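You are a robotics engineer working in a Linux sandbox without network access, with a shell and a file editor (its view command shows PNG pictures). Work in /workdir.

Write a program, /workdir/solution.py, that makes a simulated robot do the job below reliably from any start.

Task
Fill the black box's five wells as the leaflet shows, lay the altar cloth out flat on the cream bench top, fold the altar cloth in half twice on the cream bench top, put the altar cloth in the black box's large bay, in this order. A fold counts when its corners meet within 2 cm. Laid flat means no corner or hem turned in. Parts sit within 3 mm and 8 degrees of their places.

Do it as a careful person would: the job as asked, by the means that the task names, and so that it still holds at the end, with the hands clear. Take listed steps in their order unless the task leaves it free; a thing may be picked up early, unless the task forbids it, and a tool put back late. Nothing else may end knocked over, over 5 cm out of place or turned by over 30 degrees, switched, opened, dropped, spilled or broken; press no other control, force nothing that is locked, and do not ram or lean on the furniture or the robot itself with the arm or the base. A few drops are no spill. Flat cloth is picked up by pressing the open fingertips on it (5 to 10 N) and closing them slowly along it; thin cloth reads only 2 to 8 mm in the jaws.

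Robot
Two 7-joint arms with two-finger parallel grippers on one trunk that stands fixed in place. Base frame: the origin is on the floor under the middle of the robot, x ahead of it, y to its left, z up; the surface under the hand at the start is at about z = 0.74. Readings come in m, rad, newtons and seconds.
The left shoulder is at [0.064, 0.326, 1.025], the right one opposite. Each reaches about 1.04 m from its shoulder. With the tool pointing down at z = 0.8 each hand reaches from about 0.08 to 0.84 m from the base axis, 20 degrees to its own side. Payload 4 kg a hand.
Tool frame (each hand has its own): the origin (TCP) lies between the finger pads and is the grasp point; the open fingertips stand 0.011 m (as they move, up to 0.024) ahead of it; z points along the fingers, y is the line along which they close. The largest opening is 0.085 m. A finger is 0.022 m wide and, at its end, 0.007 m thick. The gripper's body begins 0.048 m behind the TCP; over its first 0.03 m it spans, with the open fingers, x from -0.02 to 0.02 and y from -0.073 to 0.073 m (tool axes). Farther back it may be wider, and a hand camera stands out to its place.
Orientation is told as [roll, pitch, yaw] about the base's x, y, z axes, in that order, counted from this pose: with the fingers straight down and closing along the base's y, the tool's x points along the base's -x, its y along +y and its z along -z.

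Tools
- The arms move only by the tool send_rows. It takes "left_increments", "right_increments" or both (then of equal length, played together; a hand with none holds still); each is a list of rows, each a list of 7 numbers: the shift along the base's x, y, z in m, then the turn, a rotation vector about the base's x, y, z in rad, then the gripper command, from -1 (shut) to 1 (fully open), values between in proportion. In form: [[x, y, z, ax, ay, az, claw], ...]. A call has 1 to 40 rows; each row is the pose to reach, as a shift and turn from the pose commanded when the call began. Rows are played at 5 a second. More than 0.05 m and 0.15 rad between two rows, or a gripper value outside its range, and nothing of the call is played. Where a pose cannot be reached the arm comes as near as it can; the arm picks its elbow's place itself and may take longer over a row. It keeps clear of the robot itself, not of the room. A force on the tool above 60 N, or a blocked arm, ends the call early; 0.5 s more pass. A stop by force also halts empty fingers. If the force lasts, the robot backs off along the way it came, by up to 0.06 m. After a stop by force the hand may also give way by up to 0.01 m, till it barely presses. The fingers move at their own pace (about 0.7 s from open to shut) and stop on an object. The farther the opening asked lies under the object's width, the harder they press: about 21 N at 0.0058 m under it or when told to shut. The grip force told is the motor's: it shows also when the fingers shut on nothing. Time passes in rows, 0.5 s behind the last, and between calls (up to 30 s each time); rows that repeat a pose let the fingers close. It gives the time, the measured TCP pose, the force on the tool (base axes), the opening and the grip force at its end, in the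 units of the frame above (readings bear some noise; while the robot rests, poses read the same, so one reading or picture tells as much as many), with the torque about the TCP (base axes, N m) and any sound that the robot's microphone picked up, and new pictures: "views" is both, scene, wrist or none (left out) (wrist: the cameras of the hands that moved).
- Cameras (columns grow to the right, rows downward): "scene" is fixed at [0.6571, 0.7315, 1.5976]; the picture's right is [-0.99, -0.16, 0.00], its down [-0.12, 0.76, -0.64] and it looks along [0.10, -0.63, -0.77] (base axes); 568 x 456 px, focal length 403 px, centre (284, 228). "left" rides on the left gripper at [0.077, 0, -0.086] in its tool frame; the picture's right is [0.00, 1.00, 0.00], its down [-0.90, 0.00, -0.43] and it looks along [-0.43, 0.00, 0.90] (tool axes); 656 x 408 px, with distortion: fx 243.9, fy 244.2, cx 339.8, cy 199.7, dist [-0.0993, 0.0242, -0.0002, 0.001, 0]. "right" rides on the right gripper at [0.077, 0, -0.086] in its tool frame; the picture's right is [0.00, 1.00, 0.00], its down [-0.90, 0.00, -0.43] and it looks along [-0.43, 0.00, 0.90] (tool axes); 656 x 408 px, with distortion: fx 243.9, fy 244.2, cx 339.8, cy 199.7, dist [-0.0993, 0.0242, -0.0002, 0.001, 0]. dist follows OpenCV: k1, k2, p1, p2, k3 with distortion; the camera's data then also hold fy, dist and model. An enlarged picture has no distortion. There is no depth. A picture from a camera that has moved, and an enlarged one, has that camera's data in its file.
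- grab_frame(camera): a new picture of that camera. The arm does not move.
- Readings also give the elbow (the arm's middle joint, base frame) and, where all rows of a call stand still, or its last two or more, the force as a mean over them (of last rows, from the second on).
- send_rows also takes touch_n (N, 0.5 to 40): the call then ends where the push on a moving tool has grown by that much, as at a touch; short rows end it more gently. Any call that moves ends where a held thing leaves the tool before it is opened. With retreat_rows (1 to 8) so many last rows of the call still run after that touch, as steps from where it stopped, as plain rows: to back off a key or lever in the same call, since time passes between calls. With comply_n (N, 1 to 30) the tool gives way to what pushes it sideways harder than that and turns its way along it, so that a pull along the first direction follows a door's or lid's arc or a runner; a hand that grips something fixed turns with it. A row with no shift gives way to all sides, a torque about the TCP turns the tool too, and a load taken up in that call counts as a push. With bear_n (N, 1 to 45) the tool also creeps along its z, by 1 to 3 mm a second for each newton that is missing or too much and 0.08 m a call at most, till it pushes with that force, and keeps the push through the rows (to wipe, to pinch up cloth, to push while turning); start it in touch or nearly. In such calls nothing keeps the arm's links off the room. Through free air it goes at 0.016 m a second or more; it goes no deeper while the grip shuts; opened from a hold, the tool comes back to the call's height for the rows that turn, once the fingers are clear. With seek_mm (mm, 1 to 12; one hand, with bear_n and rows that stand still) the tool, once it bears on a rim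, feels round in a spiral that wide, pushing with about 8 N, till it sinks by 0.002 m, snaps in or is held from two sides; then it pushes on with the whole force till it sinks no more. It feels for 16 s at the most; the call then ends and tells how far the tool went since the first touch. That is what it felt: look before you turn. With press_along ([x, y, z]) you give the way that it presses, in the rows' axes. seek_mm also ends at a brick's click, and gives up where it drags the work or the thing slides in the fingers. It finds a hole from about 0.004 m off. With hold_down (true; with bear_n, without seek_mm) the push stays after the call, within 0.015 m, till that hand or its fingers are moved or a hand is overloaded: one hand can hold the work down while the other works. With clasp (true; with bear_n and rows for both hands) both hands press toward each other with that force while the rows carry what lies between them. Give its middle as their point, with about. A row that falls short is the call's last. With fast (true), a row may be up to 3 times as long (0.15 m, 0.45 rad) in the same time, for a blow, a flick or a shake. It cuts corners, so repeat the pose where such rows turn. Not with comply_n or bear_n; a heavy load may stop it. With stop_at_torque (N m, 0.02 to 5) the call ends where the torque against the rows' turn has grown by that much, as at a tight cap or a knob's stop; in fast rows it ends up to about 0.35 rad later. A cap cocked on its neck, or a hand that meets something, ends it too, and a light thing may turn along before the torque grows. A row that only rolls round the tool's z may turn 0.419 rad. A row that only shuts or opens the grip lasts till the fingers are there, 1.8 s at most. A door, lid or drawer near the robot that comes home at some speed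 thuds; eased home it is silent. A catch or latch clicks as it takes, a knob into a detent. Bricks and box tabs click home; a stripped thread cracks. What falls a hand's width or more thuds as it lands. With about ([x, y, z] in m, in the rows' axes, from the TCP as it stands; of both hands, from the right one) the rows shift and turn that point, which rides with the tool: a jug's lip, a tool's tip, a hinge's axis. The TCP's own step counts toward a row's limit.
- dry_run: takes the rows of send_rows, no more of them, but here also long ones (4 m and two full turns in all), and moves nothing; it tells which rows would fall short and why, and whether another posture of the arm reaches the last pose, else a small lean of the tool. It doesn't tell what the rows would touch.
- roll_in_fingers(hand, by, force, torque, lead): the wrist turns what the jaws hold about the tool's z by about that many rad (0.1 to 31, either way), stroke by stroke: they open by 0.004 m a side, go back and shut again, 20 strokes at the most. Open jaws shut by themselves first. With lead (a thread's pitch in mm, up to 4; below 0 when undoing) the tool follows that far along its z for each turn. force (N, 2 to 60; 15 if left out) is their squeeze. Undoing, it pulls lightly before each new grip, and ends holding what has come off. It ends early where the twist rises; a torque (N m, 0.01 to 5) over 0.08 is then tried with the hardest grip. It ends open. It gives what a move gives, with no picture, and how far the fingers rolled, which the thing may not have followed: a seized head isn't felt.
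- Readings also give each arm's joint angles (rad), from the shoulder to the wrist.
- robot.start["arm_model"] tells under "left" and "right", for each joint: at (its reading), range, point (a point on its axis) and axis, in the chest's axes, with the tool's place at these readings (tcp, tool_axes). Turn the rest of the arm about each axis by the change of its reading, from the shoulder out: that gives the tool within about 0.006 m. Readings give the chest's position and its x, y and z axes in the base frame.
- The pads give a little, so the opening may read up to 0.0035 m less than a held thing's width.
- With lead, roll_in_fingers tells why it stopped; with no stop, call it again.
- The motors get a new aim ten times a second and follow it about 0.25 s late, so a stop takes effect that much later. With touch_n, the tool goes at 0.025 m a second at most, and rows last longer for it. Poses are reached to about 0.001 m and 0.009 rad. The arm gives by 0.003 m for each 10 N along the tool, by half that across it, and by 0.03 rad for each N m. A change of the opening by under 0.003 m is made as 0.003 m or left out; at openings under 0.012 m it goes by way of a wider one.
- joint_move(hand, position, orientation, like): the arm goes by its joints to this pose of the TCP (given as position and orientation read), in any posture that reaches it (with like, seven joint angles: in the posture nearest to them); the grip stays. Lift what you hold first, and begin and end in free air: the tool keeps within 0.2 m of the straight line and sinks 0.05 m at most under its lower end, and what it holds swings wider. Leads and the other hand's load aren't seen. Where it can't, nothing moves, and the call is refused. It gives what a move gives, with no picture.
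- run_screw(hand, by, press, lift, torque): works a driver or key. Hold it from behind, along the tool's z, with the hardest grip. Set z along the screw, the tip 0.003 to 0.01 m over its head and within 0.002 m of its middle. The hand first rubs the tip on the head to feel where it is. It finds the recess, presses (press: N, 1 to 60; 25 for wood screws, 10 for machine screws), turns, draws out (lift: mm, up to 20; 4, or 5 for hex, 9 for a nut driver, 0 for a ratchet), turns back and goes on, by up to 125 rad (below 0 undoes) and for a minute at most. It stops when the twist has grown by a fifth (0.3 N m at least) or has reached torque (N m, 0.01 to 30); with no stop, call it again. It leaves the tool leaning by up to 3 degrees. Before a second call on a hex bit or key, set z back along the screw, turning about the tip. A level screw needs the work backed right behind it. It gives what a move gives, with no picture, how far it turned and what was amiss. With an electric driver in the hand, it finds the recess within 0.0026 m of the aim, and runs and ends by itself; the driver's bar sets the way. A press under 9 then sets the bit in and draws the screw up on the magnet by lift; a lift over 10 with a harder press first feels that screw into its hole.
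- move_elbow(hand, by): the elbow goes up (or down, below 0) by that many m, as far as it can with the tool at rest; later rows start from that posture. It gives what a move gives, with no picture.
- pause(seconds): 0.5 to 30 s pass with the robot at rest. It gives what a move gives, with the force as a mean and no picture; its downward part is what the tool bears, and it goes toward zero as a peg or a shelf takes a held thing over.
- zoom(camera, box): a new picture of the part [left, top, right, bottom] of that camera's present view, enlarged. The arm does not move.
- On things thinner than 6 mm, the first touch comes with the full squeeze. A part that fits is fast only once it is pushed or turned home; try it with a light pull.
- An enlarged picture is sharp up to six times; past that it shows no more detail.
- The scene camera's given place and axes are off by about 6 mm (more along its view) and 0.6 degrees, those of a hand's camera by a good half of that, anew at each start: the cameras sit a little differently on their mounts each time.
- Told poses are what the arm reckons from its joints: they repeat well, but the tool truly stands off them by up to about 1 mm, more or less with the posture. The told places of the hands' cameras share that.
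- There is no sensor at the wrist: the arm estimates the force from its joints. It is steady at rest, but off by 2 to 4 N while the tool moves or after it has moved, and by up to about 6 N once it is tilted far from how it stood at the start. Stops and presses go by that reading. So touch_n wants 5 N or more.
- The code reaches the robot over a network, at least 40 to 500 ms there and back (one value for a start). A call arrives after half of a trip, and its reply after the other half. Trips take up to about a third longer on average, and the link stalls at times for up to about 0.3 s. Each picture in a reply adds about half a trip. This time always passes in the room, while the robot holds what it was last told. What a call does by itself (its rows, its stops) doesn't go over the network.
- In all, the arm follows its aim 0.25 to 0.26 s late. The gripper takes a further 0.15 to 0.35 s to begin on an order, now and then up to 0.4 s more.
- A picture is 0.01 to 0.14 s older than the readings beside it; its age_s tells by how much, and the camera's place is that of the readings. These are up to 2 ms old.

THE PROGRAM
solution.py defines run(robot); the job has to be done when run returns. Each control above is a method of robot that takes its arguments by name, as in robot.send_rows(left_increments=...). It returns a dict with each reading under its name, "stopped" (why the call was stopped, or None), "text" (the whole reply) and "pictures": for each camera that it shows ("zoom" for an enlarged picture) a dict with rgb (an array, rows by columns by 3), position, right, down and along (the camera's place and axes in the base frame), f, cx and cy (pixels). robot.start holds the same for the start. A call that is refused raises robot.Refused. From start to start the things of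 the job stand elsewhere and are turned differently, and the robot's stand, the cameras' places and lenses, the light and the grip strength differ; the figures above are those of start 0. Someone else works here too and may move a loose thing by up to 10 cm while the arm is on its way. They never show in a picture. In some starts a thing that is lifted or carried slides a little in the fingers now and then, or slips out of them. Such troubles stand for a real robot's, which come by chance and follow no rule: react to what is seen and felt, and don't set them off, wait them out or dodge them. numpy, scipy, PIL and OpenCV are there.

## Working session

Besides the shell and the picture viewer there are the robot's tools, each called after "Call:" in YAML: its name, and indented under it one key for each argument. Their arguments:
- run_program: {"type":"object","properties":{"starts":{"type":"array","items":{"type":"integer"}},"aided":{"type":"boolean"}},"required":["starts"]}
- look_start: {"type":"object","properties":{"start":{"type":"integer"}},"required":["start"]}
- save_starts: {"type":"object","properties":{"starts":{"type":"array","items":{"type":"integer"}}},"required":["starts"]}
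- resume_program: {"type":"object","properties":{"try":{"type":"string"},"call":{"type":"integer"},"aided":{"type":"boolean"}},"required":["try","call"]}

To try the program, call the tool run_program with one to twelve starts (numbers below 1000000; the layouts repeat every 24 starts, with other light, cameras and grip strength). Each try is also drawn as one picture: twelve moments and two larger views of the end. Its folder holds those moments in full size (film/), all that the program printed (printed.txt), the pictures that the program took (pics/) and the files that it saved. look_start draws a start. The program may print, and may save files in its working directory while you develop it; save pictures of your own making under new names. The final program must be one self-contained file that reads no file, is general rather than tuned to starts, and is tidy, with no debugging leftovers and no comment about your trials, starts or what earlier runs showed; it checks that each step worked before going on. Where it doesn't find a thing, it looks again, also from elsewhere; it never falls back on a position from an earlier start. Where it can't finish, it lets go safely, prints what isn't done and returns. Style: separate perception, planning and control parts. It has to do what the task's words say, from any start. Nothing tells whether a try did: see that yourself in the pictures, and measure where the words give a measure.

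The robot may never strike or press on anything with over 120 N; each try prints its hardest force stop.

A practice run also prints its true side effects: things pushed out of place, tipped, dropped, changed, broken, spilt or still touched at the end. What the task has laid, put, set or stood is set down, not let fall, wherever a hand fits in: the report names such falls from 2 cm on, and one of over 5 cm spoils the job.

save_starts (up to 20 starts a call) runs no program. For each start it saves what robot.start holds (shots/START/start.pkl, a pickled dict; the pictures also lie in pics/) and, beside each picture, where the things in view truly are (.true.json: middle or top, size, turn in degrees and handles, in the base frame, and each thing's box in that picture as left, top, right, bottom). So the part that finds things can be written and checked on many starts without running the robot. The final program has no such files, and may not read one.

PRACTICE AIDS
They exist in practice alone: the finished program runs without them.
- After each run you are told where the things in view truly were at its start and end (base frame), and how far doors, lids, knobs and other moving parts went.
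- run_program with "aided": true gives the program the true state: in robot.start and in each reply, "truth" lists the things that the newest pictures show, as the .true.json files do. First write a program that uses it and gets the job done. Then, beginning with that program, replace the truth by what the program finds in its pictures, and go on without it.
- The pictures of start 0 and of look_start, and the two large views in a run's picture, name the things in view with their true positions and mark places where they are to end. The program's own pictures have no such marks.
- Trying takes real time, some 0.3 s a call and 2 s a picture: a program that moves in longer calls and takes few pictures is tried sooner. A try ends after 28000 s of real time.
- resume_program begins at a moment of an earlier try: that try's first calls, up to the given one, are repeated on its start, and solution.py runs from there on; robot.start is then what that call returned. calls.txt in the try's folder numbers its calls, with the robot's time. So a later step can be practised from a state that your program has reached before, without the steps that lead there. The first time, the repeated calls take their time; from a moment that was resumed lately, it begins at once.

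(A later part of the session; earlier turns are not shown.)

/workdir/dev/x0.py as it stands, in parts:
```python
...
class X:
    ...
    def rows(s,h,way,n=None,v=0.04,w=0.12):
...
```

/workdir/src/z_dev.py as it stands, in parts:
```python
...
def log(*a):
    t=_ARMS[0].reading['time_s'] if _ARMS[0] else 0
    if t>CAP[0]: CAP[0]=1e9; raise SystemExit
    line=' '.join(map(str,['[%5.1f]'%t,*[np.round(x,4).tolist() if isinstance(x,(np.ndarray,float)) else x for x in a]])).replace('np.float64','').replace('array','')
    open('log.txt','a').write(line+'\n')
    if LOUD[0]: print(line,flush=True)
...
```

```bash
cd /workdir; cat src/e2_cloth.py; cat src/j_run.py src/z_dev.py
```

```text
# ======================================================================================
# Perception: the cloth
# ======================================================================================

CLOTH_SIDE = 0.316
OUTLINE_STEP = 0.002
MOSTLY_OPEN = 0.64  # a share of the cloth that no doubled one shows


@dataclass
class Corner:
    """A pointed place of the cloth's outline, the bearing of its bisector, and how much it looks like a true corner."""
    point: np.ndarray
    inward: float
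    merit: float


@dataclass
class Outline:
    """The cloth's outline in a picture, counter-clockwise in even steps, and which of its points are no hidden stretch."""
    view: View
    points: np.ndarray
    sure: np.ndarray

    @property
    def area(self):
        return cv2.contourArea(self.points[:, :2].astype(np.float32))

    @property
    def share(self):
        return self.area / CLOTH_SIDE ** 2

    @property
    def middle(self):
        moments = cv2.moments(self.points[:, :2].astype(np.float32))
        return np.array([moments["m10"] / moments["m00"], moments["m01"] / moments["m00"], self.points[0, 2]])

    def chords(self, length):
        """From each point, the vectors to the points this far on and this far back."""
        count = round(length / OUTLINE_STEP)
        return np.roll(self.points, -count, 0) - self.points, np.roll(self.points, count, 0) - self.points

    def angles(self, length):
        on, back = self.chords(length)
        return (np.arctan2(back[:, 1], back[:, 0]) - np.arctan2(on[:, 1], on[:, 0])) % (2 * PI)

    def corners(self):
        """The pointed places, in their order round the outline."""
        fine, coarse, (on, back) = self.angles(0.01), self.angles(0.034), self.chords(0.034)
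        sharpness, corners = fine + self.angles(0.02), []
        for index in np.flatnonzero((fine < 2.15) & (coarse < 2.2)):
            near = np.arange(index - 10, index + 11) % len(fine)
            if sharpness[index] == sharpness[near].min() and self.sure[near[4:-4]].mean() > 0.8:
                blunt, rounded = coarse[index] - PI / 2, fine[index] - min(coarse[index], PI / 2)
                merit = 1 - max(0.8 * blunt, -0.3 * blunt) - 1.2 * max(rounded - 0.25, 0)
                corners.append(Corner(self.points[index], bearing(unit(on[index]) + unit(back[index])), merit))
        return [corner for corner in corners if corner.merit > 0]

    def tips(self, indices):
        """These places as corners, whatever their shape, in their order round the outline."""
        on, back = self.chords(0.06)
        return [Corner(self.points[index], bearing(unit(on[index]) + unit(back[index])), 1.0) for index in sorted(indices)]

    @property
    def farthest(self):
        spans = np.linalg.norm(self.points[:, None] - self.points, axis=-1)
        return np.unravel_index(spans.argmax(), spans.shape)

    @property
    def triangles(self):
        """The signed area that each point makes with the two that lie farthest apart."""
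        first, second = self.points[list(self.farthest)]
        return np.cross(self.points - first, second - first)[:, 2] / 2

    def triangle(self):
        """The three corners of a cloth that lies doubled along its diagonal, or None."""
        areas = np.abs(self.triangles)
        fits = span(*self.points[list(self.farthest)]) > 0.37 and self.area < 1.3 * areas.max()
        return self.tips([*self.farthest, areas.argmax()]) if fits else None

    def four_corners(self):
        """The four pointed places that are likeliest to be the corners of a mostly open cloth, or None."""
        def merit(corners):
            points = np.array([corner.point for corner in corners])
            area = cv2.contourArea(points[:, :2].astype(np.float32)) / self.area
            return sum(corner.merit for corner in corners) + 3 * area if sides_of(points).max() < CLOTH_SIDE + 0.02 else 0

        best = max(itertools.combinations(self.corners(), 4), key=merit, default=None)
        if best and merit(best) > 3.8:
            return best
        return self.tips([*self.farthest, self.triangles.argmax(), self.triangles.argmin()]) if self.share > MOSTLY_OPEN else None

    def quad(self):
        """The corners of the four-sided figure that the outline is nearest to, counter-clockwise."""
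        quad = np.c_[cv2.boxPoints(cv2.minAreaRect((self.points[:, :2] * 1000).astype(np.float32))) / 1000,
                     np.full(4, self.points[0, 2])]
        for reach in (0.03, 0.012):
            refined = []
            for before, corner, after in zip(np.roll(quad, 1, 0), quad, np.roll(quad, -1, 0)):
                normals, offsets = [], []
                for other in (before, after):
                    side = Frame(corner, bearing(other - corner))
                    along, off = side.local(self.points).T
                    used = self.sure & (along > 0.016) & (along < 0.085) & (np.abs(off) < reach)
                    slope, offset = np.polyfit(along[used], off[used], 1) if used.sum() > 12 else (0.0, 0.0)
                    normals.append(heading(side.yaw + PI / 2 + np.arctan(slope))[:2])
                    offsets.append(normals[-1] @ side.point(0, offset, 0)[:2])
                refined.append(at_height(np.linalg.lstsq(np.array(normals), offsets, rcond=None)[0], corner[2]))
            quad = np.array(refined)
        return quad

    def departures(self, quad):
        """How far each point strays from the four-sided figure."""
        return np.abs(beyond(quad, self.points))

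    def lighting(self, points):
        """How brightly the cloth is lit at this grid of points, and which of them are free of its print."""
        pixels = self.view.project(points)
        plain = self.view.sample(cv2.erode(self.view.mask("purple").astype(np.float32), disc(2)), pixels) > 0.99
        return np.log(self.view.sample(self.view.shade[2], pixels) + 0.01), plain

    def fallen_back(self, quad):
        """A flap that has fallen back casts dark lines on the cloth. The number of the corner nearest to such lines, or None."""
        points = Frame(quad[0], bearing(quad[1] - quad[0])).grid(*(np.arange(0, side, 0.001) for side in sides_of(quad)[:2]), quad[0, 2])
        light, plain = self.lighting(points)
        wide, narrow = (cv2.GaussianBlur(light * plain, (0, 0), size) / (cv2.GaussianBlur(np.float32(plain), (0, 0), size) + 1e-4)
                        for size in (5, 1.2))
        inner = np.s_[30:-30, 30:-30]
        lines = points[inner][((wide - narrow) * plain)[inner] > 0.045]
        log("lines", len(lines))  # DEV
        return int(np.linalg.norm(quad - lines.mean(0), axis=1).argmin()) if len(lines) > 100 else None

    def ledge(self, corner, other, length):
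        """Where a lower layer stands out, it lies in the shade of the upper one. The plainest such step in shade
        along this length of the side from the corner toward the other: how far in it lies, and its depth."""
        side, insets = Frame(corner, bearing(other - corner)), np.arange(-0.003, 0.034, 0.0005)
        inward = np.sign(side.local(self.middle)[1])
        light, plain = self.lighting(side.grid(np.arange(0.004, length, 0.001), inward * insets, corner[2]))
        steps = cv2.blur((light[:, 6:] - light[:, :-6]) * (plain[:, 6:] & plain[:, :-6]), (1, 13))
        plainest = np.argsort(steps.max(1))[len(steps) // 2:]
        return float(np.median(insets[3 + steps.argmax(1)[plainest]])), float(np.median(steps.max(1)[plainest]))


def sides_of(quad):
    return np.linalg.norm(np.roll(quad, -1, 0) - quad, axis=1)


def beyond_sides(quad, points):
    """How far each point lies outside each side of the counter-clockwise figure; below 0 it lies inside."""
    normals = np.cross(np.roll(quad, -1, 0) - quad, UP) / sides_of(quad)[:, None]
    return ((points[:, None] - quad) * normals).sum(-1)


def beyond(quad, points):
    return beyond_sides(quad, points).max(1)


def moved(quad, middle, swing):
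    return at_height(middle, quad[0, 2]) + (quad - quad.mean(0)) @ turn(swing * UP).T


def in_order_of(model, quad):
    """The same corners, beginning with the one that answers to the model's first."""
    return max((np.roll(quad, k, 0) for k in range(4)), key=lambda rolled: (rolled * (model - model.mean(0))).sum())


def find_cloth(view, z=BENCH_Z + 0.002):
    """The outline of the purple cloth with its gold print, as it lies at this height; or None."""
    purple = tidied(view.mask("purple"), 1, 0)
    pieces = blobs(purple, 300)
    if not pieces:
        return None
    size = view.pixel_size(view.on_level(pieces[0].mean(0), z))
    hull = cv2.morphologyEx(purple.astype(np.uint8), cv2.MORPH_CLOSE, disc(0.02 / size)) > 0
    cloth = tidied(purple | (hull & view.mask("print", "dark")), 0, max(2, 0.004 / size))
    pixels = max(cv2.findContours(cloth.astype(np.uint8), cv2.RETR_EXTERNAL, cv2.CHAIN_APPROX_NONE)[0],
                 key=cv2.contourArea)[:, 0].astype(float)
    pixels = np.mean([np.roll(pixels, shift, 0) for shift in range(-1, 2)], 0)
    points = view.on_level(pixels, z)
    if cv2.contourArea(points[:, :2].astype(np.float32), oriented=True) < 0:
        points = points[::-1]
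    lengths = np.r_[0, np.cumsum(np.linalg.norm(np.diff(points, axis=0), axis=1))]
    marks = np.arange(0, lengths[-1], OUTLINE_STEP)
    outline = Outline(view, np.column_stack([np.interp(marks, lengths, column) for column in points.T]), None)
    if not 0.005 < outline.area < 0.13:
        return None
    on, back = outline.chords(0.006)
    beside = view.project(outline.points + np.cross(on - back, UP) * max(0.4, 4 * size / 0.012))
    outline.sure = view.inside(beside) & (view.sample(view.mask("ground", "print").astype(np.float32), beside[None])[0] > 0.5)
    return outline


def lies_flat(outline):
    """Whether the outline is the cloth's whole square, with no corner or hem turned in."""
    quad = outline.quad()
    tips = np.linalg.norm(outline.points[:, None] - quad, axis=-1).min(0)
    return (outline.share > 0.93 and sides_of(quad).min() > 0.95 * CLOTH_SIDE
            and tips.max() < 0.008 and outline.departures(quad).max() < 0.009 and outline.sure.mean() > 0.85)


def neat_quad(outline, model, open_corners, play):
    """The outline's corners in the model's order, if its layers meet at these corners and it is at most
    this much larger than the model; or None."""
    quad = in_order_of(model, outline.quad())
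    excess = sides_of(quad) - sides_of(model)
    ledges = [[outline.ledge(quad[k], quad[k - by], length) for by in (1, 3)] for k in open_corners for length in (0.05, 0.11)]
    gaps = [np.hypot(*(inset * (depth > 0.09) for inset, depth in pair)) for pair in ledges]
    log("neat?", sides_of(quad), outline.departures(quad).max(), "gaps", np.array(gaps), quad[:, :2])  # DEV
    neat = (-0.02 < excess.min() and excess.max() < play and outline.departures(quad).max() < 0.016
            and max(gaps) < 0.022 and outline.fallen_back(quad) not in open_corners)
    return quad if neat else None


def fit_patch(outline, model, bench):
    """The model patch moved onto the outline, of which a part may droop over the bench's edge; None if they differ."""
    points = outline.points[outline.sure & (bench.local(outline.points)[:, 0] > 0.01)]
    if len(points) * OUTLINE_STEP < 0.6 * sides_of(model).sum():
        return None
    fit = least_squares(lambda move: beyond(moved(model, move, move[2]), points), [*outline.middle[:2], 0.0],
                        loss="soft_l1", f_scale=0.002)
    log("fit", fit.x, np.percentile(np.abs(fit.fun), [50, 90, 100]))  # DEV
    return moved(model, fit.x, fit.x[2]) if np.percentile(np.abs(fit.fun), 90) < 0.008 else None


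# ======================================================================================
# The job
# ======================================================================================

def look_for_bench(arms, eyes):
    """The bench's frame, from the first pictures or else from looks ahead."""
    bench = find_bench([eyes.view(hand, eyes.lens[hand]) for hand in HANDS])
    for hand in HANDS:
        arms.reset_posture(hand, *rest_pose(hand))
    for lean, facing in ((PLUMB_LEAN, 0.0), (0.8, 0.5), (0.8, -0.5)):
        if not bench:
            arms.move({hand: [Step(rest_pose(hand)[0], tool(facing, lean))] for hand in HANDS})
            bench = find_bench([eyes.look(hand, rebalance=True) for hand in HANDS])
    if not bench:
        raise Failed("the bench was not found")
    return bench


def withdraw(arms):
    """Set down what the hands still hold, open them and bring them clear."""
    for hand in HANDS:
        if arms.asked[hand] < 0.01 and arms.opening(hand) > HELD_OPENING:
            arms.go(hand, Step(at_height(arms.place(hand), TOUCH_Z)), touch_n=7)
            arms.go(hand, Step(opening=min(FULL_OPEN, arms.opening(hand) + 0.02), rows=3))
        arms.travel(hand, *rest_pose(hand), OVER_PARTS, FULL_OPEN)


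def run(robot):
    arms = Arms(robot)
    _ARMS[0] = arms  # DEV
    eyes, wells, cloth = Eyes(robot, arms), None, None
    try:
        wells = Wells(arms, eyes, look_for_bench(arms, eyes))
        wells.fill()
        cloth = Cloth(arms, eyes, wells)
        cloth.fold_and_stow()
    except (Failed, robot.Refused) as trouble:
        print("Stopped:", trouble)
    if cloth:
        cloth.set_down()
    withdraw(arms)
    undone = [f"seat the {part.name}" for part in PARTS if not wells or part not in wells.seated]
    undone += CLOTH_STEPS[cloth.done if cloth else 0:]
    print("Not done: " + "; ".join(undone) if undone else "The job is done.")
    show(arms, "end"); log("cpu", _time.process_time(), "real", _time.time() - _T0)  # DEV
import time as _time, pickle as _pickle
_T0=_time.time(); _ARMS=[None]; CAP=[1e9]; LOUD=[False]
def log(*a):
    t=_ARMS[0].reading['time_s'] if _ARMS[0] else 0
    if t>CAP[0]: CAP[0]=1e9; raise SystemExit
    line=' '.join(map(str,['[%5.1f]'%t,*[np.round(x,4).tolist() if isinstance(x,(np.ndarray,float)) else x for x in a]])).replace('np.float64','').replace('array','')
    open('log.txt','a').write(line+'\n')
    if LOUD[0]: print(line,flush=True)
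def tr(A,name='altar cloth'):
    return {t['name']:t for t in A.reading.get('truth',[])}.get(name)
def show(A,tag=''):
    t=tr(A)
    if not t: log(tag,'no cloth truth'); return
    c=np.array(t['own_corners']); g=[(i,j,np.linalg.norm(c[i]-c[j])) for i in range(4) for j in range(i+1,4)]
    log(tag,'open',t['lies_open'],'top',t['top_z'],' '.join('(%.0f %.0f %.0f)'%tuple(1000*(p-[0,0,0.74])) for p in c),' '.join('%.0f'%(1000*d) for i,j,d in g)); return c
def tell(A,part,pose=None,facing=0):
    t=tr(A,part.name)
    if not t: return ''
    if pose is None: return 'TRUE %s tilt %s yaw %s z %s'%(t['centre'],t.get('tilt'),t['yaw'],t['foot_top_z'])
    return 'TRUE d %s dz %.4f tilt %s'%(Frame(pose.foot,facing).local(np.array(t['centre'])).round(4).tolist(),t['foot_top_z'][0]-pose.foot[2],t.get('tilt'))
def boot(robot):
    r=robot.pause(seconds=0.5); g=lambda h:1.0 if r[h+'_opening']>0.08 else -1.0 if r[h+'_opening']<0.01 else r[h+'_opening']/0.0425-1
    robot.start=robot.send_rows(left_increments=[[0,0,0,0,0,0,g('left')]],right_increments=[[0,0,0,0,0,0,g('right')]],views='wrist')
    A=Arms(robot); _ARMS[0]=A; E=Eyes(robot,A); t=tr(A,'cream bench top'); yaw=wrap(np.radians(t['yaw']),PI)
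    top=np.array(t.get('top',t.get('centre'))); return A,E,Frame(heading(yaw)*(top@heading(yaw)-0.36),yaw)
DEBUG=False; STOP=0
def boot2(robot,lead=None):
    A,E,bench=boot(robot); W=Wells(A,E,bench); W.seated=set(PARTS); W.prepare()
    return A,E,W,Cloth(A,E,W)
MOUNTS={(0.777,-0.287):[0.0004, -0.0026, -0.0021, -0.0004, -0.0055, -0.0064],(0.701,-0.386):[-0.002, -0.005, -0.0021, -0.0074, 0.0006, 0.0051],(0.75,-0.252):[0.0022, 0.0006, 0.0022, 0.0016, -0.0012, -0.0021],(0.387,-0.71):[0.0012, 0.0003, 0.0062, 0.0046, -0.0007, 0.0026],(0.712,-0.288):[0.0014, -0.001, 0.0042, -0.0014, 0.0027, 0.0001],(0.767,-0.223):[0.0012, -0.007, -0.0011, 0.0017, -0.0012, -0.0046],(0.77,-0.38):[0.0026, -0.0038, -0.0004, 0.002, -0.0033, -0.0024],(0.735,-0.328):[0.0013, -0.0021, 0.0021, -0.0013, 0.0015, -0.0004],(0.76,-0.366):[-0.0001, -0.0035, -0.0022, -0.0052, 0.0018, 0.0039],(0.75,-0.336):[-0.001, 0.0022, 0.001, 0.0015, 0.0031, 0.002]}
def boot3(robot):
    A,E,bench=boot(robot); W=Wells(A,E,bench); W.seated=set(PARTS)
    T={t['name']:t for t in robot.grab_frame(camera='scene')['truth']}; bx=T['altar kit box']; by=np.radians(bx['yaw'])
    W.box=Frame(at_height(np.array(bx['centre'])-0.026*heading(by),0.745),by)
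    E.mount['right']=np.array(MOUNTS[min(MOUNTS,key=lambda k:span(k,bx['centre']))])
    C=Cloth(A,E,W); C.place=np.array(T['altar cloth']['centre']); return A,E,W,C
```

```bash
cd /workdir; python3 dev/f1.py 113; python3 dev/f2.py 113; cat dev/f1.py; cat dev/e67.py; cat src/c_control.py src/b_reach.py
```

```text
113/1   own01 ov27 hem 309>303>315 | lowx  -3, -2 -80,-85 -79,-82 -79,-82 | lowy -5,-4 | held -122,-118 z41,43 | dx  +3, +2 dy +10, +6 z 3,11 top 0.751
113/3   own01 ov27 hem 312>303>312 | lowx  -2, -4 -76,-86 -73,-87 -73,-87 | lowy -9,-8 | held -121,-114 z40,47 | dx  -6,+10 dy +11,+13 z 4,12 top 0.76
113/9   own01 ov27 hem 311>302>314 | lowx  -2, -2 -56,-59 -53,-53 -53,-53 | lowy -2,-1 | held -94,-91 z44,38 | dx  +4, -1 dy  +6, +2 z 3,11 top 0.751
113/11  own01 ov29 hem 312>302>312 | lowx  -2, -3 -56,-57 -56,-54 -56,-54 | lowy -1,-1 | held -95,-94 z43,41 | dx  +3, -2 dy  +4, +3 z 7,11 top 0.751
113/12  own01 ov30 hem 310>302>312 | lowx  -1, -2 -54,-61 -50,-59 -50,-59 | lowy -4,-3 | held -94,-93 z43,45 | dx  -1, +3 dy  +1, +2 z 4,12 top 0.752
113/13  own01 ov27 hem 312>302>313 | lowx  -3, -1 -55,-52 -54,-51 -54,-51 | lowy -2,-1 | held -95,-93 z40,47 | dx  +3, -4 dy  +7, +2 z 3,11 top 0.752
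113/14  own01 ov26 hem 308>304>311 | lowx  -2, -2 -103,-116 -97,-122 -97,-123 | lowy -14,-16 | held -147,-140 z40,41 | dx  -5,+22 dy +11,+11 z 3, 9 top 0.76
113/16  own12 ov29 hem 303>313> 46 | lowx -11, -1 +20,-79 +100,-77 +144,-76 | lowy -136,+75 | held -91,-291 z41,1 | dx -215,-214 dy -227,-225 z11, 1 top 0.751
113/17  own01 ov26 hem 309>304>314 | lowx  -2, -2 -81,-84 -78,-81 -78,-82 | lowy +1,+1 | held -119,-116 z44,41 | dx  +4, +3 dy  +5, +3 z 3,11 top 0.751
113/20  own01 ov26 hem 310>306>321 | lowx  -3, -5 -78,-87 -78,-82 -78,-82 | lowy -7,-3 | held -122,-116 z38,40 | dx  -4, +3 dy  +1, +0 z 4, 6 top 0.751
113/23  own01 ov25 hem 310>302>314 | lowx  -4, -3 -79,-85 -87,-83 -87,-83 | lowy -5,-5 | held -120,-116 z38,41 | dx  +0, +5 dy +12, +9 z 3,11 top 0.751
113/1   3012 l ov27 pre far  +9, -3 near  -1, +0 | low  -2, +0 -81, -2 -81, -2 | held -82, +7 z24 -100, +4 z42 | end  +6, -3  +7, -1  +5, +0 top 0.756
113/3   3012 l ov28 pre far +11, +6 near  +7, -8 | low  +0, +0 -79, +5 -79, +5 | held -81, +6 z20 -96,+10 z43 | end +11, +6  +0, -9  +5, -1 top 0.765
113/9   3012 l ov26 pre far  +5, -4 near  -4, +2 | low  +0, +0 -56, -3 -57, -3 | held -63, +0 z30 -88, -2 z45 | end  +3, -3  +5, -2  +4, -2 top 0.759
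113/11  3012 l ov29 pre far  +3, -3 near  -4, +4 | low  +0, +0 -56, -1 -57, -1 | held -62, +3 z27 -74, -5 z38 | end  +3, -4  +3, -3  -1, -7 top 0.758
113/12  3012 l ov29 pre far  +1, +0 near  -8, +1 | low  +0, +0 -58, -2 -58, -2 | held -68, +5 z34 -82, +3 z40 | end  +0, +1  +4, +3  -1, +2 top 0.76
113/13  3012 l ov29 pre far  +6, -3 near  -4, +6 | low  +0, +0 -55, +2 -55, +2 | held -61, +7 z28 -68, -2 z35 | end  +4, -3  +2, -3  -1, -7 top 0.763
113/14  3012 l ov30 pre far +11, +4 near  +3,-22 | low  +0, +0 -90, -5 -90, -4 | held -82,+10 z26 -128,+32 z47 | end +10, +4 +15, +8 +19,+27 top 0.768
113/16  3012 r ov26 pre far  +7, -9 near  +1, -1 | low  -2, +2 -40,+37 -40,+37 | held -31,+43 z26 -42,+50 z42 | end  +5, -7  +7, -5  +8, -5 top 0.758
113/17  3012 l ov28 pre far  +4, +0 near  -3, +1 | low  +0, +0 -81, -7 -81, -7 | held -92, -3 z32 -106, -6 z41 | end  +2, +0  +1, -3  -1, -1 top 0.758
113/20  3012 l ov30 pre far  +1, +3 near  -2, -2 | low  -1, +0 -81, -2 -81, -2 | held -99, +1 z32 -111, +2 z39 | end  -1, +3  -5, +0  -7, +1 top 0.76
113/23  3012 l ov26 pre far +10, -1 near  +1, -3 | low  -1, -1 -78, -2 -78, -2 | held -81, +6 z25 -93, +6 z40 | end  +7, -1  +2, -1  +4, +3 top 0.762
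import sys,glob,re,numpy as np
# fold 1 table: order corners near-left, near-right, far-left, far-right
def C(l): return np.array([list(map(int,m.split())) for m in re.findall(r'\(([-\d ]+)\)',l)])
for run in sys.argv[1:]:
  for d in sorted(glob.glob(f'/workdir/runs/{run}_start*'),key=lambda d:int(d.split('start')[-1])):
    try: L=open(d+'/log.txt').read().split('\n')
    except: continue
    for i,l in enumerate(L):
        if 'carry first_fold [' in l:
            s=[x for x in L[:i] if '] survey open' in x][-1]; rest=L[i+1:]
            try: rows=[s]+[next(x for x in rest if k in x) for k in (']  open','] lifted','] laid','] left open')]
            except StopIteration: continue
            c=[C(x) for x in rows]; o=np.argsort(c[0][:,0]); n=sorted(o[:2],key=lambda k:-c[0][k,1]); f=sorted(o[2:],key=lambda k:-c[0][k,1])
            edge=540 if c[0][n,0].mean()>495 else 490
            q=np.array(eval(l[l.index('[[') :])); over=-np.sort(q[:,0])[:2].mean()*1000
            base=c[0][f,0]
            print('%s/%-3s own%d%d ov%2.0f hem %3.0f>%3.0f>%3.0f'%(run,d.split('start')[-1],n[0],n[1],over,*[np.linalg.norm(c[k][n[0]]-c[k][n[1]]) for k in (0,1,3)]),
                  '| lowx',' '.join('%+3d,%+3d'%tuple(c[k][f,0]-base) for k in (1,2,3,4)),'| lowy %+d,%+d'%tuple(c[4][f,1]-c[0][f,1]),
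                  '| held %+d,%+d z%d,%d'%(*(c[3][n,0]-base),*c[3][n,2]),'| dx %+3d,%+3d dy %+3d,%+3d z%2d,%2d'%(*(c[4][n,0]-c[4][f,0]),*(c[4][n,1]-c[4][f,1]),*c[4][n,2]),'top',re.search(r'top ([\d.]+)',rows[4]).group(1))
CAP[0]=480; DEBUG=False; STOP=9; LOUD[0]=False
def variant():
    n=int(open('/workdir/tmp/var.txt').read()); open('/workdir/tmp/var.txt','w').write(str(n+1)); return n
V=eval(open('/workdir/tmp/variants.txt').read())
def run(robot):
    global TWO_LAYERS, END_SEAT, DRAWS
    tilt,END_SEAT,push,aside,DRAWS=v=V[variant()]; print(v)
    TWO_LAYERS=Lay(aside,0.04,((-0.52,0.6,0.35,0.7),(0.03,0.92,tilt+0.2,tilt+0.4),(0.59,0.575,tilt,tilt+0.1)),((0.0,0.014,tilt,tilt),(push,0.022,tilt,tilt+0.3),(push+0.01,0.064,tilt+0.1,tilt+0.4)))
    A,E,W,C=boot3(robot); C.bench=BENCH
    q=np.array([C.bench.point(a,b,HALF_Z) for a,b in QUAD]); LOUD[0]=True
    p=C.carry_flap(q,Layout.slide_half,Layout.second_fold); print(p[:,:2].round(3).tolist())
    neat_quad(C.survey_patch(p),p,[0],0.014)
QUAD=[[0.2879, 0.1388], [-0.029, 0.1459], [-0.0298, -0.0105], [0.2874, -0.0169]]
BENCH=Frame(np.array([ 0.53872333, -0.00189665,  0.        ]),-0.0035206187693889333)


# ======================================================================================
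# Control: the arms
# ======================================================================================


@dataclass
class Step:
    """A waypoint of one hand. What is None stays as it is."""
    at: object = None
    axes: object = None
    opening: object = None
    rows: int = 1


class Arms:
    """Moves the hands through absolute poses and keeps the latest readings."""

    def __init__(self, robot):
        self.robot = robot
        self.reading = robot.start
        self.asked = {hand: FULL_OPEN if self.opening(hand) > 0.08 else 0.0 if self.opening(hand) < 0.01
                      else self.opening(hand) for hand in HANDS}

    def place(self, hand):
        return np.array(self.reading[hand + "_position"], float)

    def axes(self, hand):
        return Rotation.from_euler("xyz", self.reading[hand + "_orientation"]).as_matrix() @ TOOL_DOWN

    def opening(self, hand):
        return self.reading[hand + "_opening"]

    def force(self, hand):
        return np.array(self.reading[hand + "_contact_force"], float)

    def poses(self, paths, speed=0.048, spin=0.14):
        """One pose for each row and hand. The hands pass their waypoints together, and each
        wrist turns the way that stays clear of its last joint's end."""
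        now, poses = {}, {hand: [] for hand in paths}
        for hand in paths:
            swing, facing = swing_and_facing(self.axes(hand))
            now[hand] = np.r_[self.place(hand), swing, free_facing(hand, self.place(hand), self.axes(hand), facing),
                              self.asked[hand]]
        for steps in itertools.zip_longest(*paths.values(), fillvalue=Step()):
            goal, count = {}, 1
            for hand, step in zip(paths, steps):
                new = now[hand].copy()
                if step.at is not None:
                    new[:3] = step.at
                if step.axes is not None:
                    new[3:6], facing = swing_and_facing(step.axes)
                    new[6] = free_facing(hand, new[:3], step.axes, facing)
                if step.opening is not None:
                    new[7] = step.opening
                change = new - now[hand]
                angle = np.linalg.norm(change[3:6] + UP * change[6]) * (1 + 0.4 * np.linalg.norm(new[3:6]))
                count = max(count, step.rows, int(np.ceil(np.linalg.norm(change[:3]) / speed - 1e-6)),
                            int(np.ceil(angle / spin - 1e-6)))
                goal[hand] = new
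            for hand in paths:
                for state in np.linspace(now[hand], goal[hand], count + 1)[1:]:
                    poses[hand].append((state[:3], turn(state[3:6]) @ tool(state[6]), state[7]))
            now = goal
        return poses

    @staticmethod
    def _rows(poses, place, axes):
        return [[*map(float, at - place), *map(float, Rotation.from_matrix(to @ axes.T).as_rotvec()),
                 float(np.clip(2 * opening / FULL_OPEN - 1, -1, 1))] for at, to, opening in poses]

    def move(self, paths, speed=0.048, spin=0.14, **options):
        """Play the waypoints {hand: [Step]}. True if nothing stopped the call or fell short."""
        poses = self.poses(paths, speed, spin)
        base = {hand: (self.place(hand), self.axes(hand)) for hand in paths}
        total = len(next(iter(poses.values())))
        for first in range(0, total, 40):
            part = {hand: poses[hand][first:first + 40] for hand in paths}
            rows = {hand + "_increments": self._rows(part[hand], *base[hand]) for hand in paths}
            self.reading = self.robot.send_rows(**rows, **options)
            if self.reading["stopped"] or "out of reach" in self.reading["text"]:
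                "changed by as much" in (self.reading["stopped"] or "") or log("stop", self.reading["stopped"], [l for l in self.reading["text"].split("\n") if "reach" in l])  # DEV
                return False
            for hand in paths:
                base[hand], self.asked[hand] = part[hand][-1][:2], part[hand][-1][2]
        return True

    def could(self, paths):
        """Whether the robot reckons that it could play these waypoints, with its arms clear of each other."""
        poses = self.poses(paths)
        rows = {hand + "_increments": self._rows(poses[hand][:40], self.place(hand), self.axes(hand)) for hand in paths}
        return "fall short" not in self.robot.dry_run(**rows)["text"]

    def go(self, hand, *steps, **options):
        return self.move({hand: list(steps)}, **options)

    def travel(self, hand, at, axes, height, opening=None):
        """Go to the pose by way of this height, or higher where either end lies higher."""
        here, steps = self.place(hand), []
        if here[2] < height - 0.005:
            steps.append(Step(at_height(here, height)))
        steps.append(Step(at_height(at, max(at[2], height)), axes, opening))
        if at[2] < height:
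            steps.append(Step(at))
        return self.go(hand, *steps)

    def settle(self, hand, at, axes):
        """Take out what is left between the measured pose and the wanted one."""
        for _ in range(2):
            slant = np.linalg.norm(Rotation.from_matrix(axes @ self.axes(hand).T).as_rotvec())
            if np.linalg.norm(self.place(hand) - at) > 0.0004 or slant > 0.006:
                self.go(hand, Step(at, axes))

    def reset_posture(self, hand, at, axes):
        """Go by the joints into the elbow-up posture with the wrist mid-range."""
        angles = Rotation.from_matrix(axes @ TOOL_DOWN).as_euler("xyz")
        self.reading = self.robot.joint_move(hand=hand, position=list(map(float, at)),
                                             orientation=list(map(float, angles)), like=easy_posture(hand, at))

    def wait(self, seconds):
        self.reading = self.robot.pause(seconds=seconds)


# ======================================================================================
# Planning: reach
# ======================================================================================

SHOULDER = {"left": np.array([0.06, 0.33, 1.025]), "right": np.array([0.06, -0.33, 1.025])}
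OUTWARD = {"left": 1.0, "right": -1.0}
WRIST_TO_TCP, UPPER_ARM, FOREARM = 0.3095, 0.42, 0.314
CAMERA_SEAT = np.array([0.077, 0.0, -0.086])
PLUMB_LEAN = 0.445  # the lean at which a hand's camera looks straight down


def nearer_hand(point):
    return min(HANDS, key=lambda hand: span(point, SHOULDER[hand]))


def rest_pose(hand):
    return SHOULDER[hand] + [0.38, 0.1 * OUTWARD[hand], 0.0], tool(0.0, 0.2)


def wrist_offset(hand, at, axes):
    return at - WRIST_TO_TCP * axes[:, 2] - SHOULDER[hand]


def forearm_bearing(hand, at, axes):
    return bearing(wrist_offset(hand, at, axes) + 0.05 * heading(0.0)) - 0.25 * OUTWARD[hand]


def free_facing(hand, at, axes, facing):
    """The same facing, counted within the last joint's range."""
    middle = forearm_bearing(hand, at, axes)
    return middle + wrap(facing - middle)


def forearm_way(wrist):
    """The forearm's direction, elbow up, with the wrist at this offset from the shoulder."""
    length, level = np.linalg.norm(wrist), np.hypot(wrist[0], wrist[1])
    dip = np.arccos(np.clip((length ** 2 + FOREARM ** 2 - UPPER_ARM ** 2) / (2 * length * FOREARM), -1, 1))
    slope = np.arctan2(wrist[2], level) - dip
    return np.array([wrist[0] / level * np.cos(slope), wrist[1] / level * np.cos(slope), np.sin(slope)])


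def spare_reach(hand, at, axes, most_twist=2.6):
    """The room in metres that the pose leaves to the arm's nearest limit; below 0 it is out of reach."""
    wrist = wrist_offset(hand, at, axes)
    length = np.linalg.norm(wrist)
    if length > UPPER_ARM + FOREARM:
        return UPPER_ARM + FOREARM - 0.004 - length
    bend = np.arccos(np.clip(forearm_way(wrist) @ axes[:, 2], -1, 1))
    twist = abs(wrap(swing_and_facing(axes)[1] - forearm_bearing(hand, at, axes)))
    return min(UPPER_ARM + FOREARM - 0.004 - length, length - 0.255, 0.2 * (2.0 - bend), 0.2 * (most_twist - twist))


def easy_posture(hand, at):
    inward = -OUTWARD[hand] * bearing(at - SHOULDER[hand])
    return [inward - 0.4, 0.6, -0.6, 1.4, 0.3, 1.5, -0.4]


def viewpoint(hand, target, distance, facings, leans=(PLUMB_LEAN, 0.6, 0.75, 0.9, 1.05, 1.2), ahead=0.0):
    """The first pose in reach whose camera has the target at this distance, `ahead` rad above its axis."""
    for lean, facing in itertools.product(leans, facings):
        axes = tool(facing, lean)
        slant = lean - PLUMB_LEAN + ahead
        camera = target + distance * (np.cos(slant) * UP - np.sin(slant) * heading(facing))
        at = camera - axes @ CAMERA_SEAT
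        if spare_reach(hand, at, axes) > 0.005:
            return at, axes
    return None
```

```bash
cd /workdir; sed -n '/survey open 0.9/,$p' runs/113_start14/log.txt | cut -c1-260 | head -70
```

```text
[224.8] survey open 0.96 top 0.758 (538 284 1) (591 -14 1) (885 9 1) (850 320 1) 303 443 314 295 423 313
[224.8] flat? False 0.93 dep 0.019 (849 319 m0.9) (540 284 m1.0) (593 -13 m0.7) (884 12 m0.9)
[224.8] wipe {'right': ([0.599, 0.015], [0.582, 0.01]), 'left': ([0.831, 0.298], [0.863, 0.29])}
[234.6] wiped open 0.98 top 0.747 (570 303 1) (559 -11 1) (874 -6 1) (888 309 6) 314 433 318 315 459 315
[237.9] survey open 0.98 top 0.749 (566 298 1) (557 -13 1) (867 -10 1) (879 300 1) 311 431 313 310 449 310
[237.9] flat? True 0.96 dep 0.005 (878 299 m0.9) (568 298 m1.0) (558 -12 m0.7) (866 -8 m0.9)
[237.9] carry first_fold None [[0.0292, 0.296], [0.0155, -0.0167], [0.3295, -0.0094], [0.3402, 0.3026]]
[237.9] wipe {'left': ([0.623, 0.276], [0.568, 0.256]), 'right': ([0.61, 0.003], [0.567, -0.02])}
[247.1] wiped open 0.97 top 0.744 (518 275 -13) (522 -34 -14) (829 -20 1) (828 289 1) 309 429 311 308 445 309
[250.2] survey open 0.97 top 0.745 (519 274 -16) (524 -34 -16) (828 -21 1) (826 288 1) 308 428 308 305 442 309
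[250.2] fit [0.6695, 0.1267, -0.0076] [0.0007, 0.0018, 0.0028]
[250.2] carry first_fold ['left', 'right'] [[-0.025, 0.2741], [-0.0273, -0.0388], [0.2862, -0.0202], [0.2856, 0.292]]
[261.3] flap [('left', 0.0021, ([ 0.7, -0.3,  2.2])), ('right', 0.0021, ([ 1.7, -0.4,  2.6]))]
[261.3]  open 0.98 top 0.761 (510 269 15) (516 -35 21) (826 -22 1) (824 289 1) 304 430 315 311 447 311
[265.0] lifted True open 0.57 top 0.893 (548 275 153) (555 -38 148) (712 -36 1) (723 274 1) 313 383 232 215 384 310
[265.0] [([ 0. , -0.4,  0.1]), ([-1.2, -0.2, -1.1])]
[267.8] laid True open 0.48 top 0.781 (679 284 40) (688 -27 41) (706 -37 1) (729 274 1) 311 324 64 45 306 312
[267.8] [([ 0.3, -0.3,  3.1]), ([-1.6, -0.8, -0.6])]
[280.8] left open 0.52 top 0.76 (724 285 3) (727 -26 9) (705 -37 1) (729 274 1) 311 323 12 26 300 312
[284.8] survey open 0.52 top 0.76 (724 285 3) (727 -26 9) (705 -37 1) (729 274 1) 311 323 12 26 300 312
[284.8] neat? [0.3173, 0.1603, 0.3181, 0.1539] 0.0046 gaps [0.0, 0.0, 0.0, 0.0] [[0.5723, 0.2818], [0.5682, -0.0355], [0.7285, -0.032], [0.7261, 0.2861]]
[284.8] lines 0
[284.8] beyond [0.0125, 0.0107]
[284.8] carry second_fold None [[0.0326, 0.2819], [0.0286, -0.0354], [0.1889, -0.0319], [0.1865, 0.2862]]
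[284.8] wipe {'left': ([0.649, 0.125], [0.669, 0.125])}
[298.8] wiped open 0.51 top 0.76 (827 46 3) (521 52 8) (515 74 -11) (817 42 1) 306 314 11 30 296 304
[299.9] stop stopped in row 3 (left hand): the held thing left the tool; the commanded pose is now the measured one []
[299.9] by way of rest True
[309.0] survey open 0.51 top 0.76 (828 45 3) (518 52 6) (515 74 -13) (817 41 1) 310 315 12 29 299 304
[309.0] fit [0.6684, 0.1266, -0.0302] [0.0006, 0.0014, 0.0037]
[309.0] carry second_fold ['left'] [[0.2876, 0.1989], [-0.0295, 0.2117], [-0.0304, 0.0513], [0.2876, 0.045]]
[321.6] flap [('left', 0.0029, ([2.5, 0.3, 4.4]))]
[321.6]  open 0.51 top 0.766 (828 45 3) (514 52 9) (505 76 8) (817 41 1) 314 325 12 26 303 314
[325.5] lifted True open 0.31 top 0.89 (737 42 4) (575 51 140) (560 78 147) (727 38 1) 212 230 11 32 206 225
[325.5] [([ 0. , -0.1, -0.2])]
[327.9] laid True open 0.25 top 0.788 (737 40 4) (735 51 26) (689 73 47) (727 36 1) 25 72 11 55 30 70
[327.9] [([ 0.3, -0.5,  2.1])]
[336.8] left open 0.27 top 0.768 (737 41 2) (742 45 3) (746 64 11) (727 37 1) 6 26 11 21 17 34
[340.2] survey open 0.27 top 0.768 (737 41 2) (742 45 3) (746 64 11) (727 37 1) 6 26 11 21 17 34
[340.2] neat? [0.1621, 0.1716, 0.1612, 0.1579] 0.009 gaps [0.005, 0.0055] [[0.7461, 0.0387], [0.7642, 0.1998], [0.5929, 0.2091], [0.5885, 0.048]]
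[340.2] lines 0
[340.2] beyond [0.0091]
[343.0] carry stow None [[0.2065, 0.0388], [0.2246, 0.1999], [0.0532, 0.2091], [0.0489, 0.048]]
[343.0] wipe {'left': ([0.673, 0.124], [0.609, 0.124])}
[356.1] wiped open 0.27 top 0.762 (509 131 -2) (510 126 -1) (520 111 10) (512 141 -4) 5 26 11 21 15 34
[360.7] survey open 0.27 top 0.762 (507 133 -3) (508 127 -3) (517 112 9) (511 142 -4) 6 26 10 21 15 33
[360.7] fit [0.6151, 0.1288, -0.0104] [0.0014, 0.0047, 0.0086]
[360.7] carry stow ['right'] [[-0.0367, 0.1326], [0.0696, 0.0103], [0.1924, 0.1302], [0.0767, 0.2424]]
[370.7] flap [('right', 0.0044, ([ 1.8, -0.5,  7.3]))]
[370.7]  open 0.26 top 0.771 (509 133 29) (507 129 31) (517 113 26) (513 143 25) 5 22 11 20 16 30
[376.2] lifted True open 0.11 top 1.006 (816 -161 264) (819 -165 266) (833 -174 256) (812 -154 259) 5 23 9 19 15 29
[376.2] [([-2.2, -1.9, -0.2])]
[376.2] box seen Frame(origin=([ 0.77426452, -0.1942454 ,  0.745     ]), yaw=(-1.7273415776863137))
[380.8] laid True open 0.25 top 0.799 (723 -230 57) (726 -234 59) (738 -244 49) (719 -223 52) 5 22 9 19 15 28
[380.8] [([ 0.5, -0.2,  2. ])]
[391.1] left open 0.27 top 0.763 (689 -251 6) (697 -255 7) (716 -257 14) (687 -243 5) 9 29 8 20 16 33
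[394.3] survey open 0.27 top 0.763 (689 -251 6) (697 -255 7) (716 -257 14) (687 -243 5) 9 29 8 20 16 33
[394.3] neat? [0.1712, 0.163, 0.1712, 0.163] 0.0078 gaps [0.0122, 0.011] [[0.6844, -0.2542], [0.8526, -0.2861], [0.883, -0.126], [0.7148, -0.0941]]
[394.3] lines 0
[394.3] check ['incense tube', 'rose salt jar', 'moon oil bottle', 'votive candle', 'jade point']
[398.8] end open 0.27 top 0.763 (689 -251 6) (697 -255 7) (716 -257 14) (687 -243 5) 9 29 8 20 16 33
[398.8] cpu 12.8508 real 884.3963
```

```bash
cd /workdir; cat > dev/f3.py <<'E'
import sys,glob,re,numpy as np
def C(l): return np.array([list(map(int,m.split())) for m in re.findall(r'\(([-\d ]+)\)',l)])
for run in sys.argv[1:]:
  for d in sorted(glob.glob(f'/workdir/runs/{run}_start*'),key=lambda d:int(d.split('start')[-1])):
    try: L=open(d+'/log.txt').read().split('\n')
    except: continue
    for i,l in enumerate(L):
        if 'carry first_fold [' in l:
            s=[x for x in L[:i] if '] survey open' in x][-1]; rest=L[i+1:]
            try: rows=[s]+[next(x for x in rest if k in x) for k in (']  open','] lifted','] laid','] left open')]
            except StopIteration: continue
            c=[C(x) for x in rows]; o=np.argsort(c[0][:,0]); n=sorted(o[:2],key=lambda k:-c[0][k,1]); f=sorted(o[2:],key=lambda k:-c[0][k,1])
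            q=np.array(eval(l[l.index('[[') :]))*1000; o=np.argsort(q[:,0]); qn=sorted(o[:2],key=lambda k:-q[k,1]); qf=sorted(o[2:],key=lambda k:-q[k,1])
            a=c[0]
            print('%s/%-3s'%(run,d.split('start')[-1]),'true side %+3.0f hemrot %+3d farrot %+3d'%(a[f,1].mean()-a[n,1].mean(),a[n[1],0]-a[n[0],0],a[f[1],0]-a[f[0],0]),
              '| seen side %+3.0f hemrot %+3.0f farrot %+3.0f'%(q[qf,1].mean()-q[qn,1].mean(),q[qn[1],0]-q[qn[0],0],q[qf[1],0]-q[qf[0],0]),
              '| hemy grip %+3.0f lifted %+3.0f laid %+3.0f end %+3.0f'%tuple(c[k][n,1].mean()-a[n,1].mean() for k in (1,2,3,4)),
              '| fary %+3.0f %+3.0f'%tuple(c[k][f,1].mean()-a[n,1].mean() for k in (2,4)),'farrot %+3d %+3d'%tuple(c[k][f[1],0]-c[k][f[0],0] for k in (2,4)),
              'uprot %+3d'%(c[4][n[1],0]-c[4][n[0],0]),'draw %3.0f'%(a[f,0].mean()-c[4][f,0].mean()),'top',re.search(r'top ([\d.]+)',rows[0]).group(1),re.search(r'top ([\d.]+)',rows[4]).group(1))
E
python3 dev/f3.py 107 108 109 110 111 112 113; ls runs/113_start14/pics | tail -30
```

```text
107/0   true side -10 hemrot  +2 farrot  -4 | seen side -10 hemrot  -1 farrot  -2 | hemy grip  -2 lifted  -5 laid  -8 end  -8 | fary -14 -14 farrot  -6  -5 uprot  -8 draw  56 top 0.747 0.751
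107/1   true side  +7 hemrot  +5 farrot  -4 | seen side  +8 hemrot  +1 farrot  -4 | hemy grip  -4 lifted  -2 laid  +1 end  -6 | fary  +2  -3 farrot  -4  -7 uprot  -9 draw  52 top 0.747 0.75
107/3   true side +12 hemrot  +4 farrot  -1 | seen side +16 hemrot  +0 farrot  -3 | hemy grip  -2 lifted  +2 laid +10 end  +8 | fary  +3  +2 farrot  -5 -15 uprot  +0 draw  81 top 0.745 0.76
107/4   true side -11 hemrot  +3 farrot  -5 | seen side -10 hemrot  -2 farrot  -3 | hemy grip  -4 lifted  -4 laid  -6 end  -6 | fary -10 -12 farrot  -1  -4 uprot  -8 draw  78 top 0.747 0.751
107/5   true side  -4 hemrot  +0 farrot  -3 | seen side  -8 hemrot  +4 farrot  +1 | hemy grip  -2 lifted  -5 laid  -6 end  -1 | fary  -4  -2 farrot  -7  +2 uprot +11 draw  84 top 0.748 0.752
107/6   true side  -7 hemrot  +6 farrot  +3 | seen side  -5 hemrot  -5 farrot  +3 | hemy grip  -2 lifted  -4 laid  -4 end  -3 | fary  -8  -8 farrot  +2  +2 uprot  -3 draw  56 top 0.746 0.751
107/7   true side  -6 hemrot  +6 farrot  +1 | seen side  -3 hemrot  -3 farrot  +3 | hemy grip  -3 lifted  -4 laid  -2 end  -0 | fary -12 -11 farrot  -3  +7 uprot +11 draw  85 top 0.747 0.751
107/9   true side  -4 hemrot  +8 farrot  +4 | seen side  -2 hemrot  -1 farrot  +5 | hemy grip  -2 lifted  -2 laid  -2 end  -0 | fary  -4  -5 farrot  +5  +6 uprot  -1 draw  54 top 0.746 0.751
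107/14  true side +12 hemrot  +5 farrot  +2 | seen side +16 hemrot  -5 farrot  +1 | hemy grip  -2 lifted  +1 laid  +8 end  -2 | fary  +3  -6 farrot  -8  -8 uprot +18 draw 106 top 0.747 0.76
107/16  true side -202 hemrot -214 farrot -214 | seen side +20 hemrot  -4 farrot  +4 | hemy grip  +6 lifted -18 laid -98 end -80 | fary -132 -132 farrot -223 -226 uprot -213 draw  84 top 0.746 0.76
107/25  true side  -7 hemrot  +6 farrot  -1 | seen side  -4 hemrot  -3 farrot  +3 | hemy grip  -5 lifted  -5 laid  -5 end  -2 | fary -11 -12 farrot  -3  -2 uprot  +2 draw  82 top 0.747 0.75
107/40  true side -204 hemrot -215 farrot -219 | seen side +20 hemrot  -0 farrot  +2 | hemy grip  +4 lifted -22 laid -100 end -72 | fary -134 -134 farrot -230 -241 uprot -188 draw  86 top 0.747 0.781
113/1   true side -10 hemrot  +4 farrot  -2 | seen side -10 hemrot  -5 farrot  -1 | hemy grip  -4 lifted  -5 laid  -8 end  -6 | fary -14 -14 farrot  -7  -5 uprot  -6 draw  80 top 0.747 0.751
113/3   true side  +4 hemrot  +4 farrot  +0 | seen side  +8 hemrot  -3 farrot  -0 | hemy grip  -2 lifted  +2 laid  +6 end  +8 | fary  -6  -4 farrot -10 -14 uprot  +2 draw  80 top 0.747 0.76
113/9   true side  -4 hemrot  +7 farrot  +4 | seen side  -5 hemrot  -1 farrot  +7 | hemy grip  -2 lifted  -4 laid  -6 end  -2 | fary  -5  -6 farrot  +1  +4 uprot  -1 draw  53 top 0.746 0.751
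113/11  true side  -6 hemrot  +5 farrot  +4 | seen side  -5 hemrot  -4 farrot  +4 | hemy grip  -3 lifted  -4 laid  -5 end  -4 | fary  -6  -7 farrot  +3  +6 uprot  +1 draw  55 top 0.747 0.751
113/12  true side  +7 hemrot  +7 farrot  -1 | seen side +10 hemrot  -6 farrot  -1 | hemy grip  -3 lifted  +0 laid  +5 end  +5 | fary  +2  +4 farrot  -8 -10 uprot  -6 draw  54 top 0.747 0.752
113/13  true side -16 hemrot  +1 farrot -10 | seen side -17 hemrot  -5 farrot  -9 | hemy grip  -2 lifted  -6 laid -12 end -14 | fary -18 -18 farrot  -7  -7 uprot -14 draw  52 top 0.747 0.752
113/14  true side +14 hemrot  +5 farrot  +2 | seen side +18 hemrot  -2 farrot  +1 | hemy grip  -3 lifted  -2 laid  +8 end +10 | fary  -1  -2 farrot -11 -24 uprot  +3 draw 110 top 0.745 0.76
113/16  true side +223 hemrot +211 farrot +211 | seen side  -1 hemrot  -0 farrot  +4 | hemy grip  +6 lifted +28 laid -27 end -34 | fary +250 +192 farrot +112  -9 uprot  -8 draw -34 top 0.747 0.751
113/17  true side  -4 hemrot  +8 farrot  +6 | seen side  -2 hemrot  +1 farrot  +7 | hemy grip  -2 lifted  -2 laid  -2 end  +1 | fary  -3  -3 farrot  +3  +2 uprot  +1 draw  80 top 0.746 0.751
113/20  true side  -0 hemrot  +0 farrot  +1 | seen side  -5 hemrot  +2 farrot  +6 | hemy grip  -1 lifted  -2 laid  -2 end  -5 | fary  -6  -6 farrot  -8  -3 uprot  +4 draw  80 top 0.748 0.751
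113/23  true side  -8 hemrot  +5 farrot  -2 | seen side  -8 hemrot  -3 farrot  +1 | hemy grip  -3 lifted  -4 laid  -6 end  -3 | fary -14 -14 farrot  -8  +2 uprot  +7 draw  85 top 0.746 0.751
174_right.json
174_right.png
175_zoom.json
175_zoom.png
187_right.json
187_right.png
188_zoom.json
188_zoom.png
201_right.json
201_right.png
202_zoom.json
202_zoom.png
212_right.json
212_right.png
213_zoom.json
213_zoom.png
216_right.json
216_right.png
223_right.json
223_right.png
224_zoom.json
224_zoom.png
230_right.json
230_right.png
236_right.json
236_right.png
237_zoom.json
237_zoom.png
238_right.json
238_right.png
```

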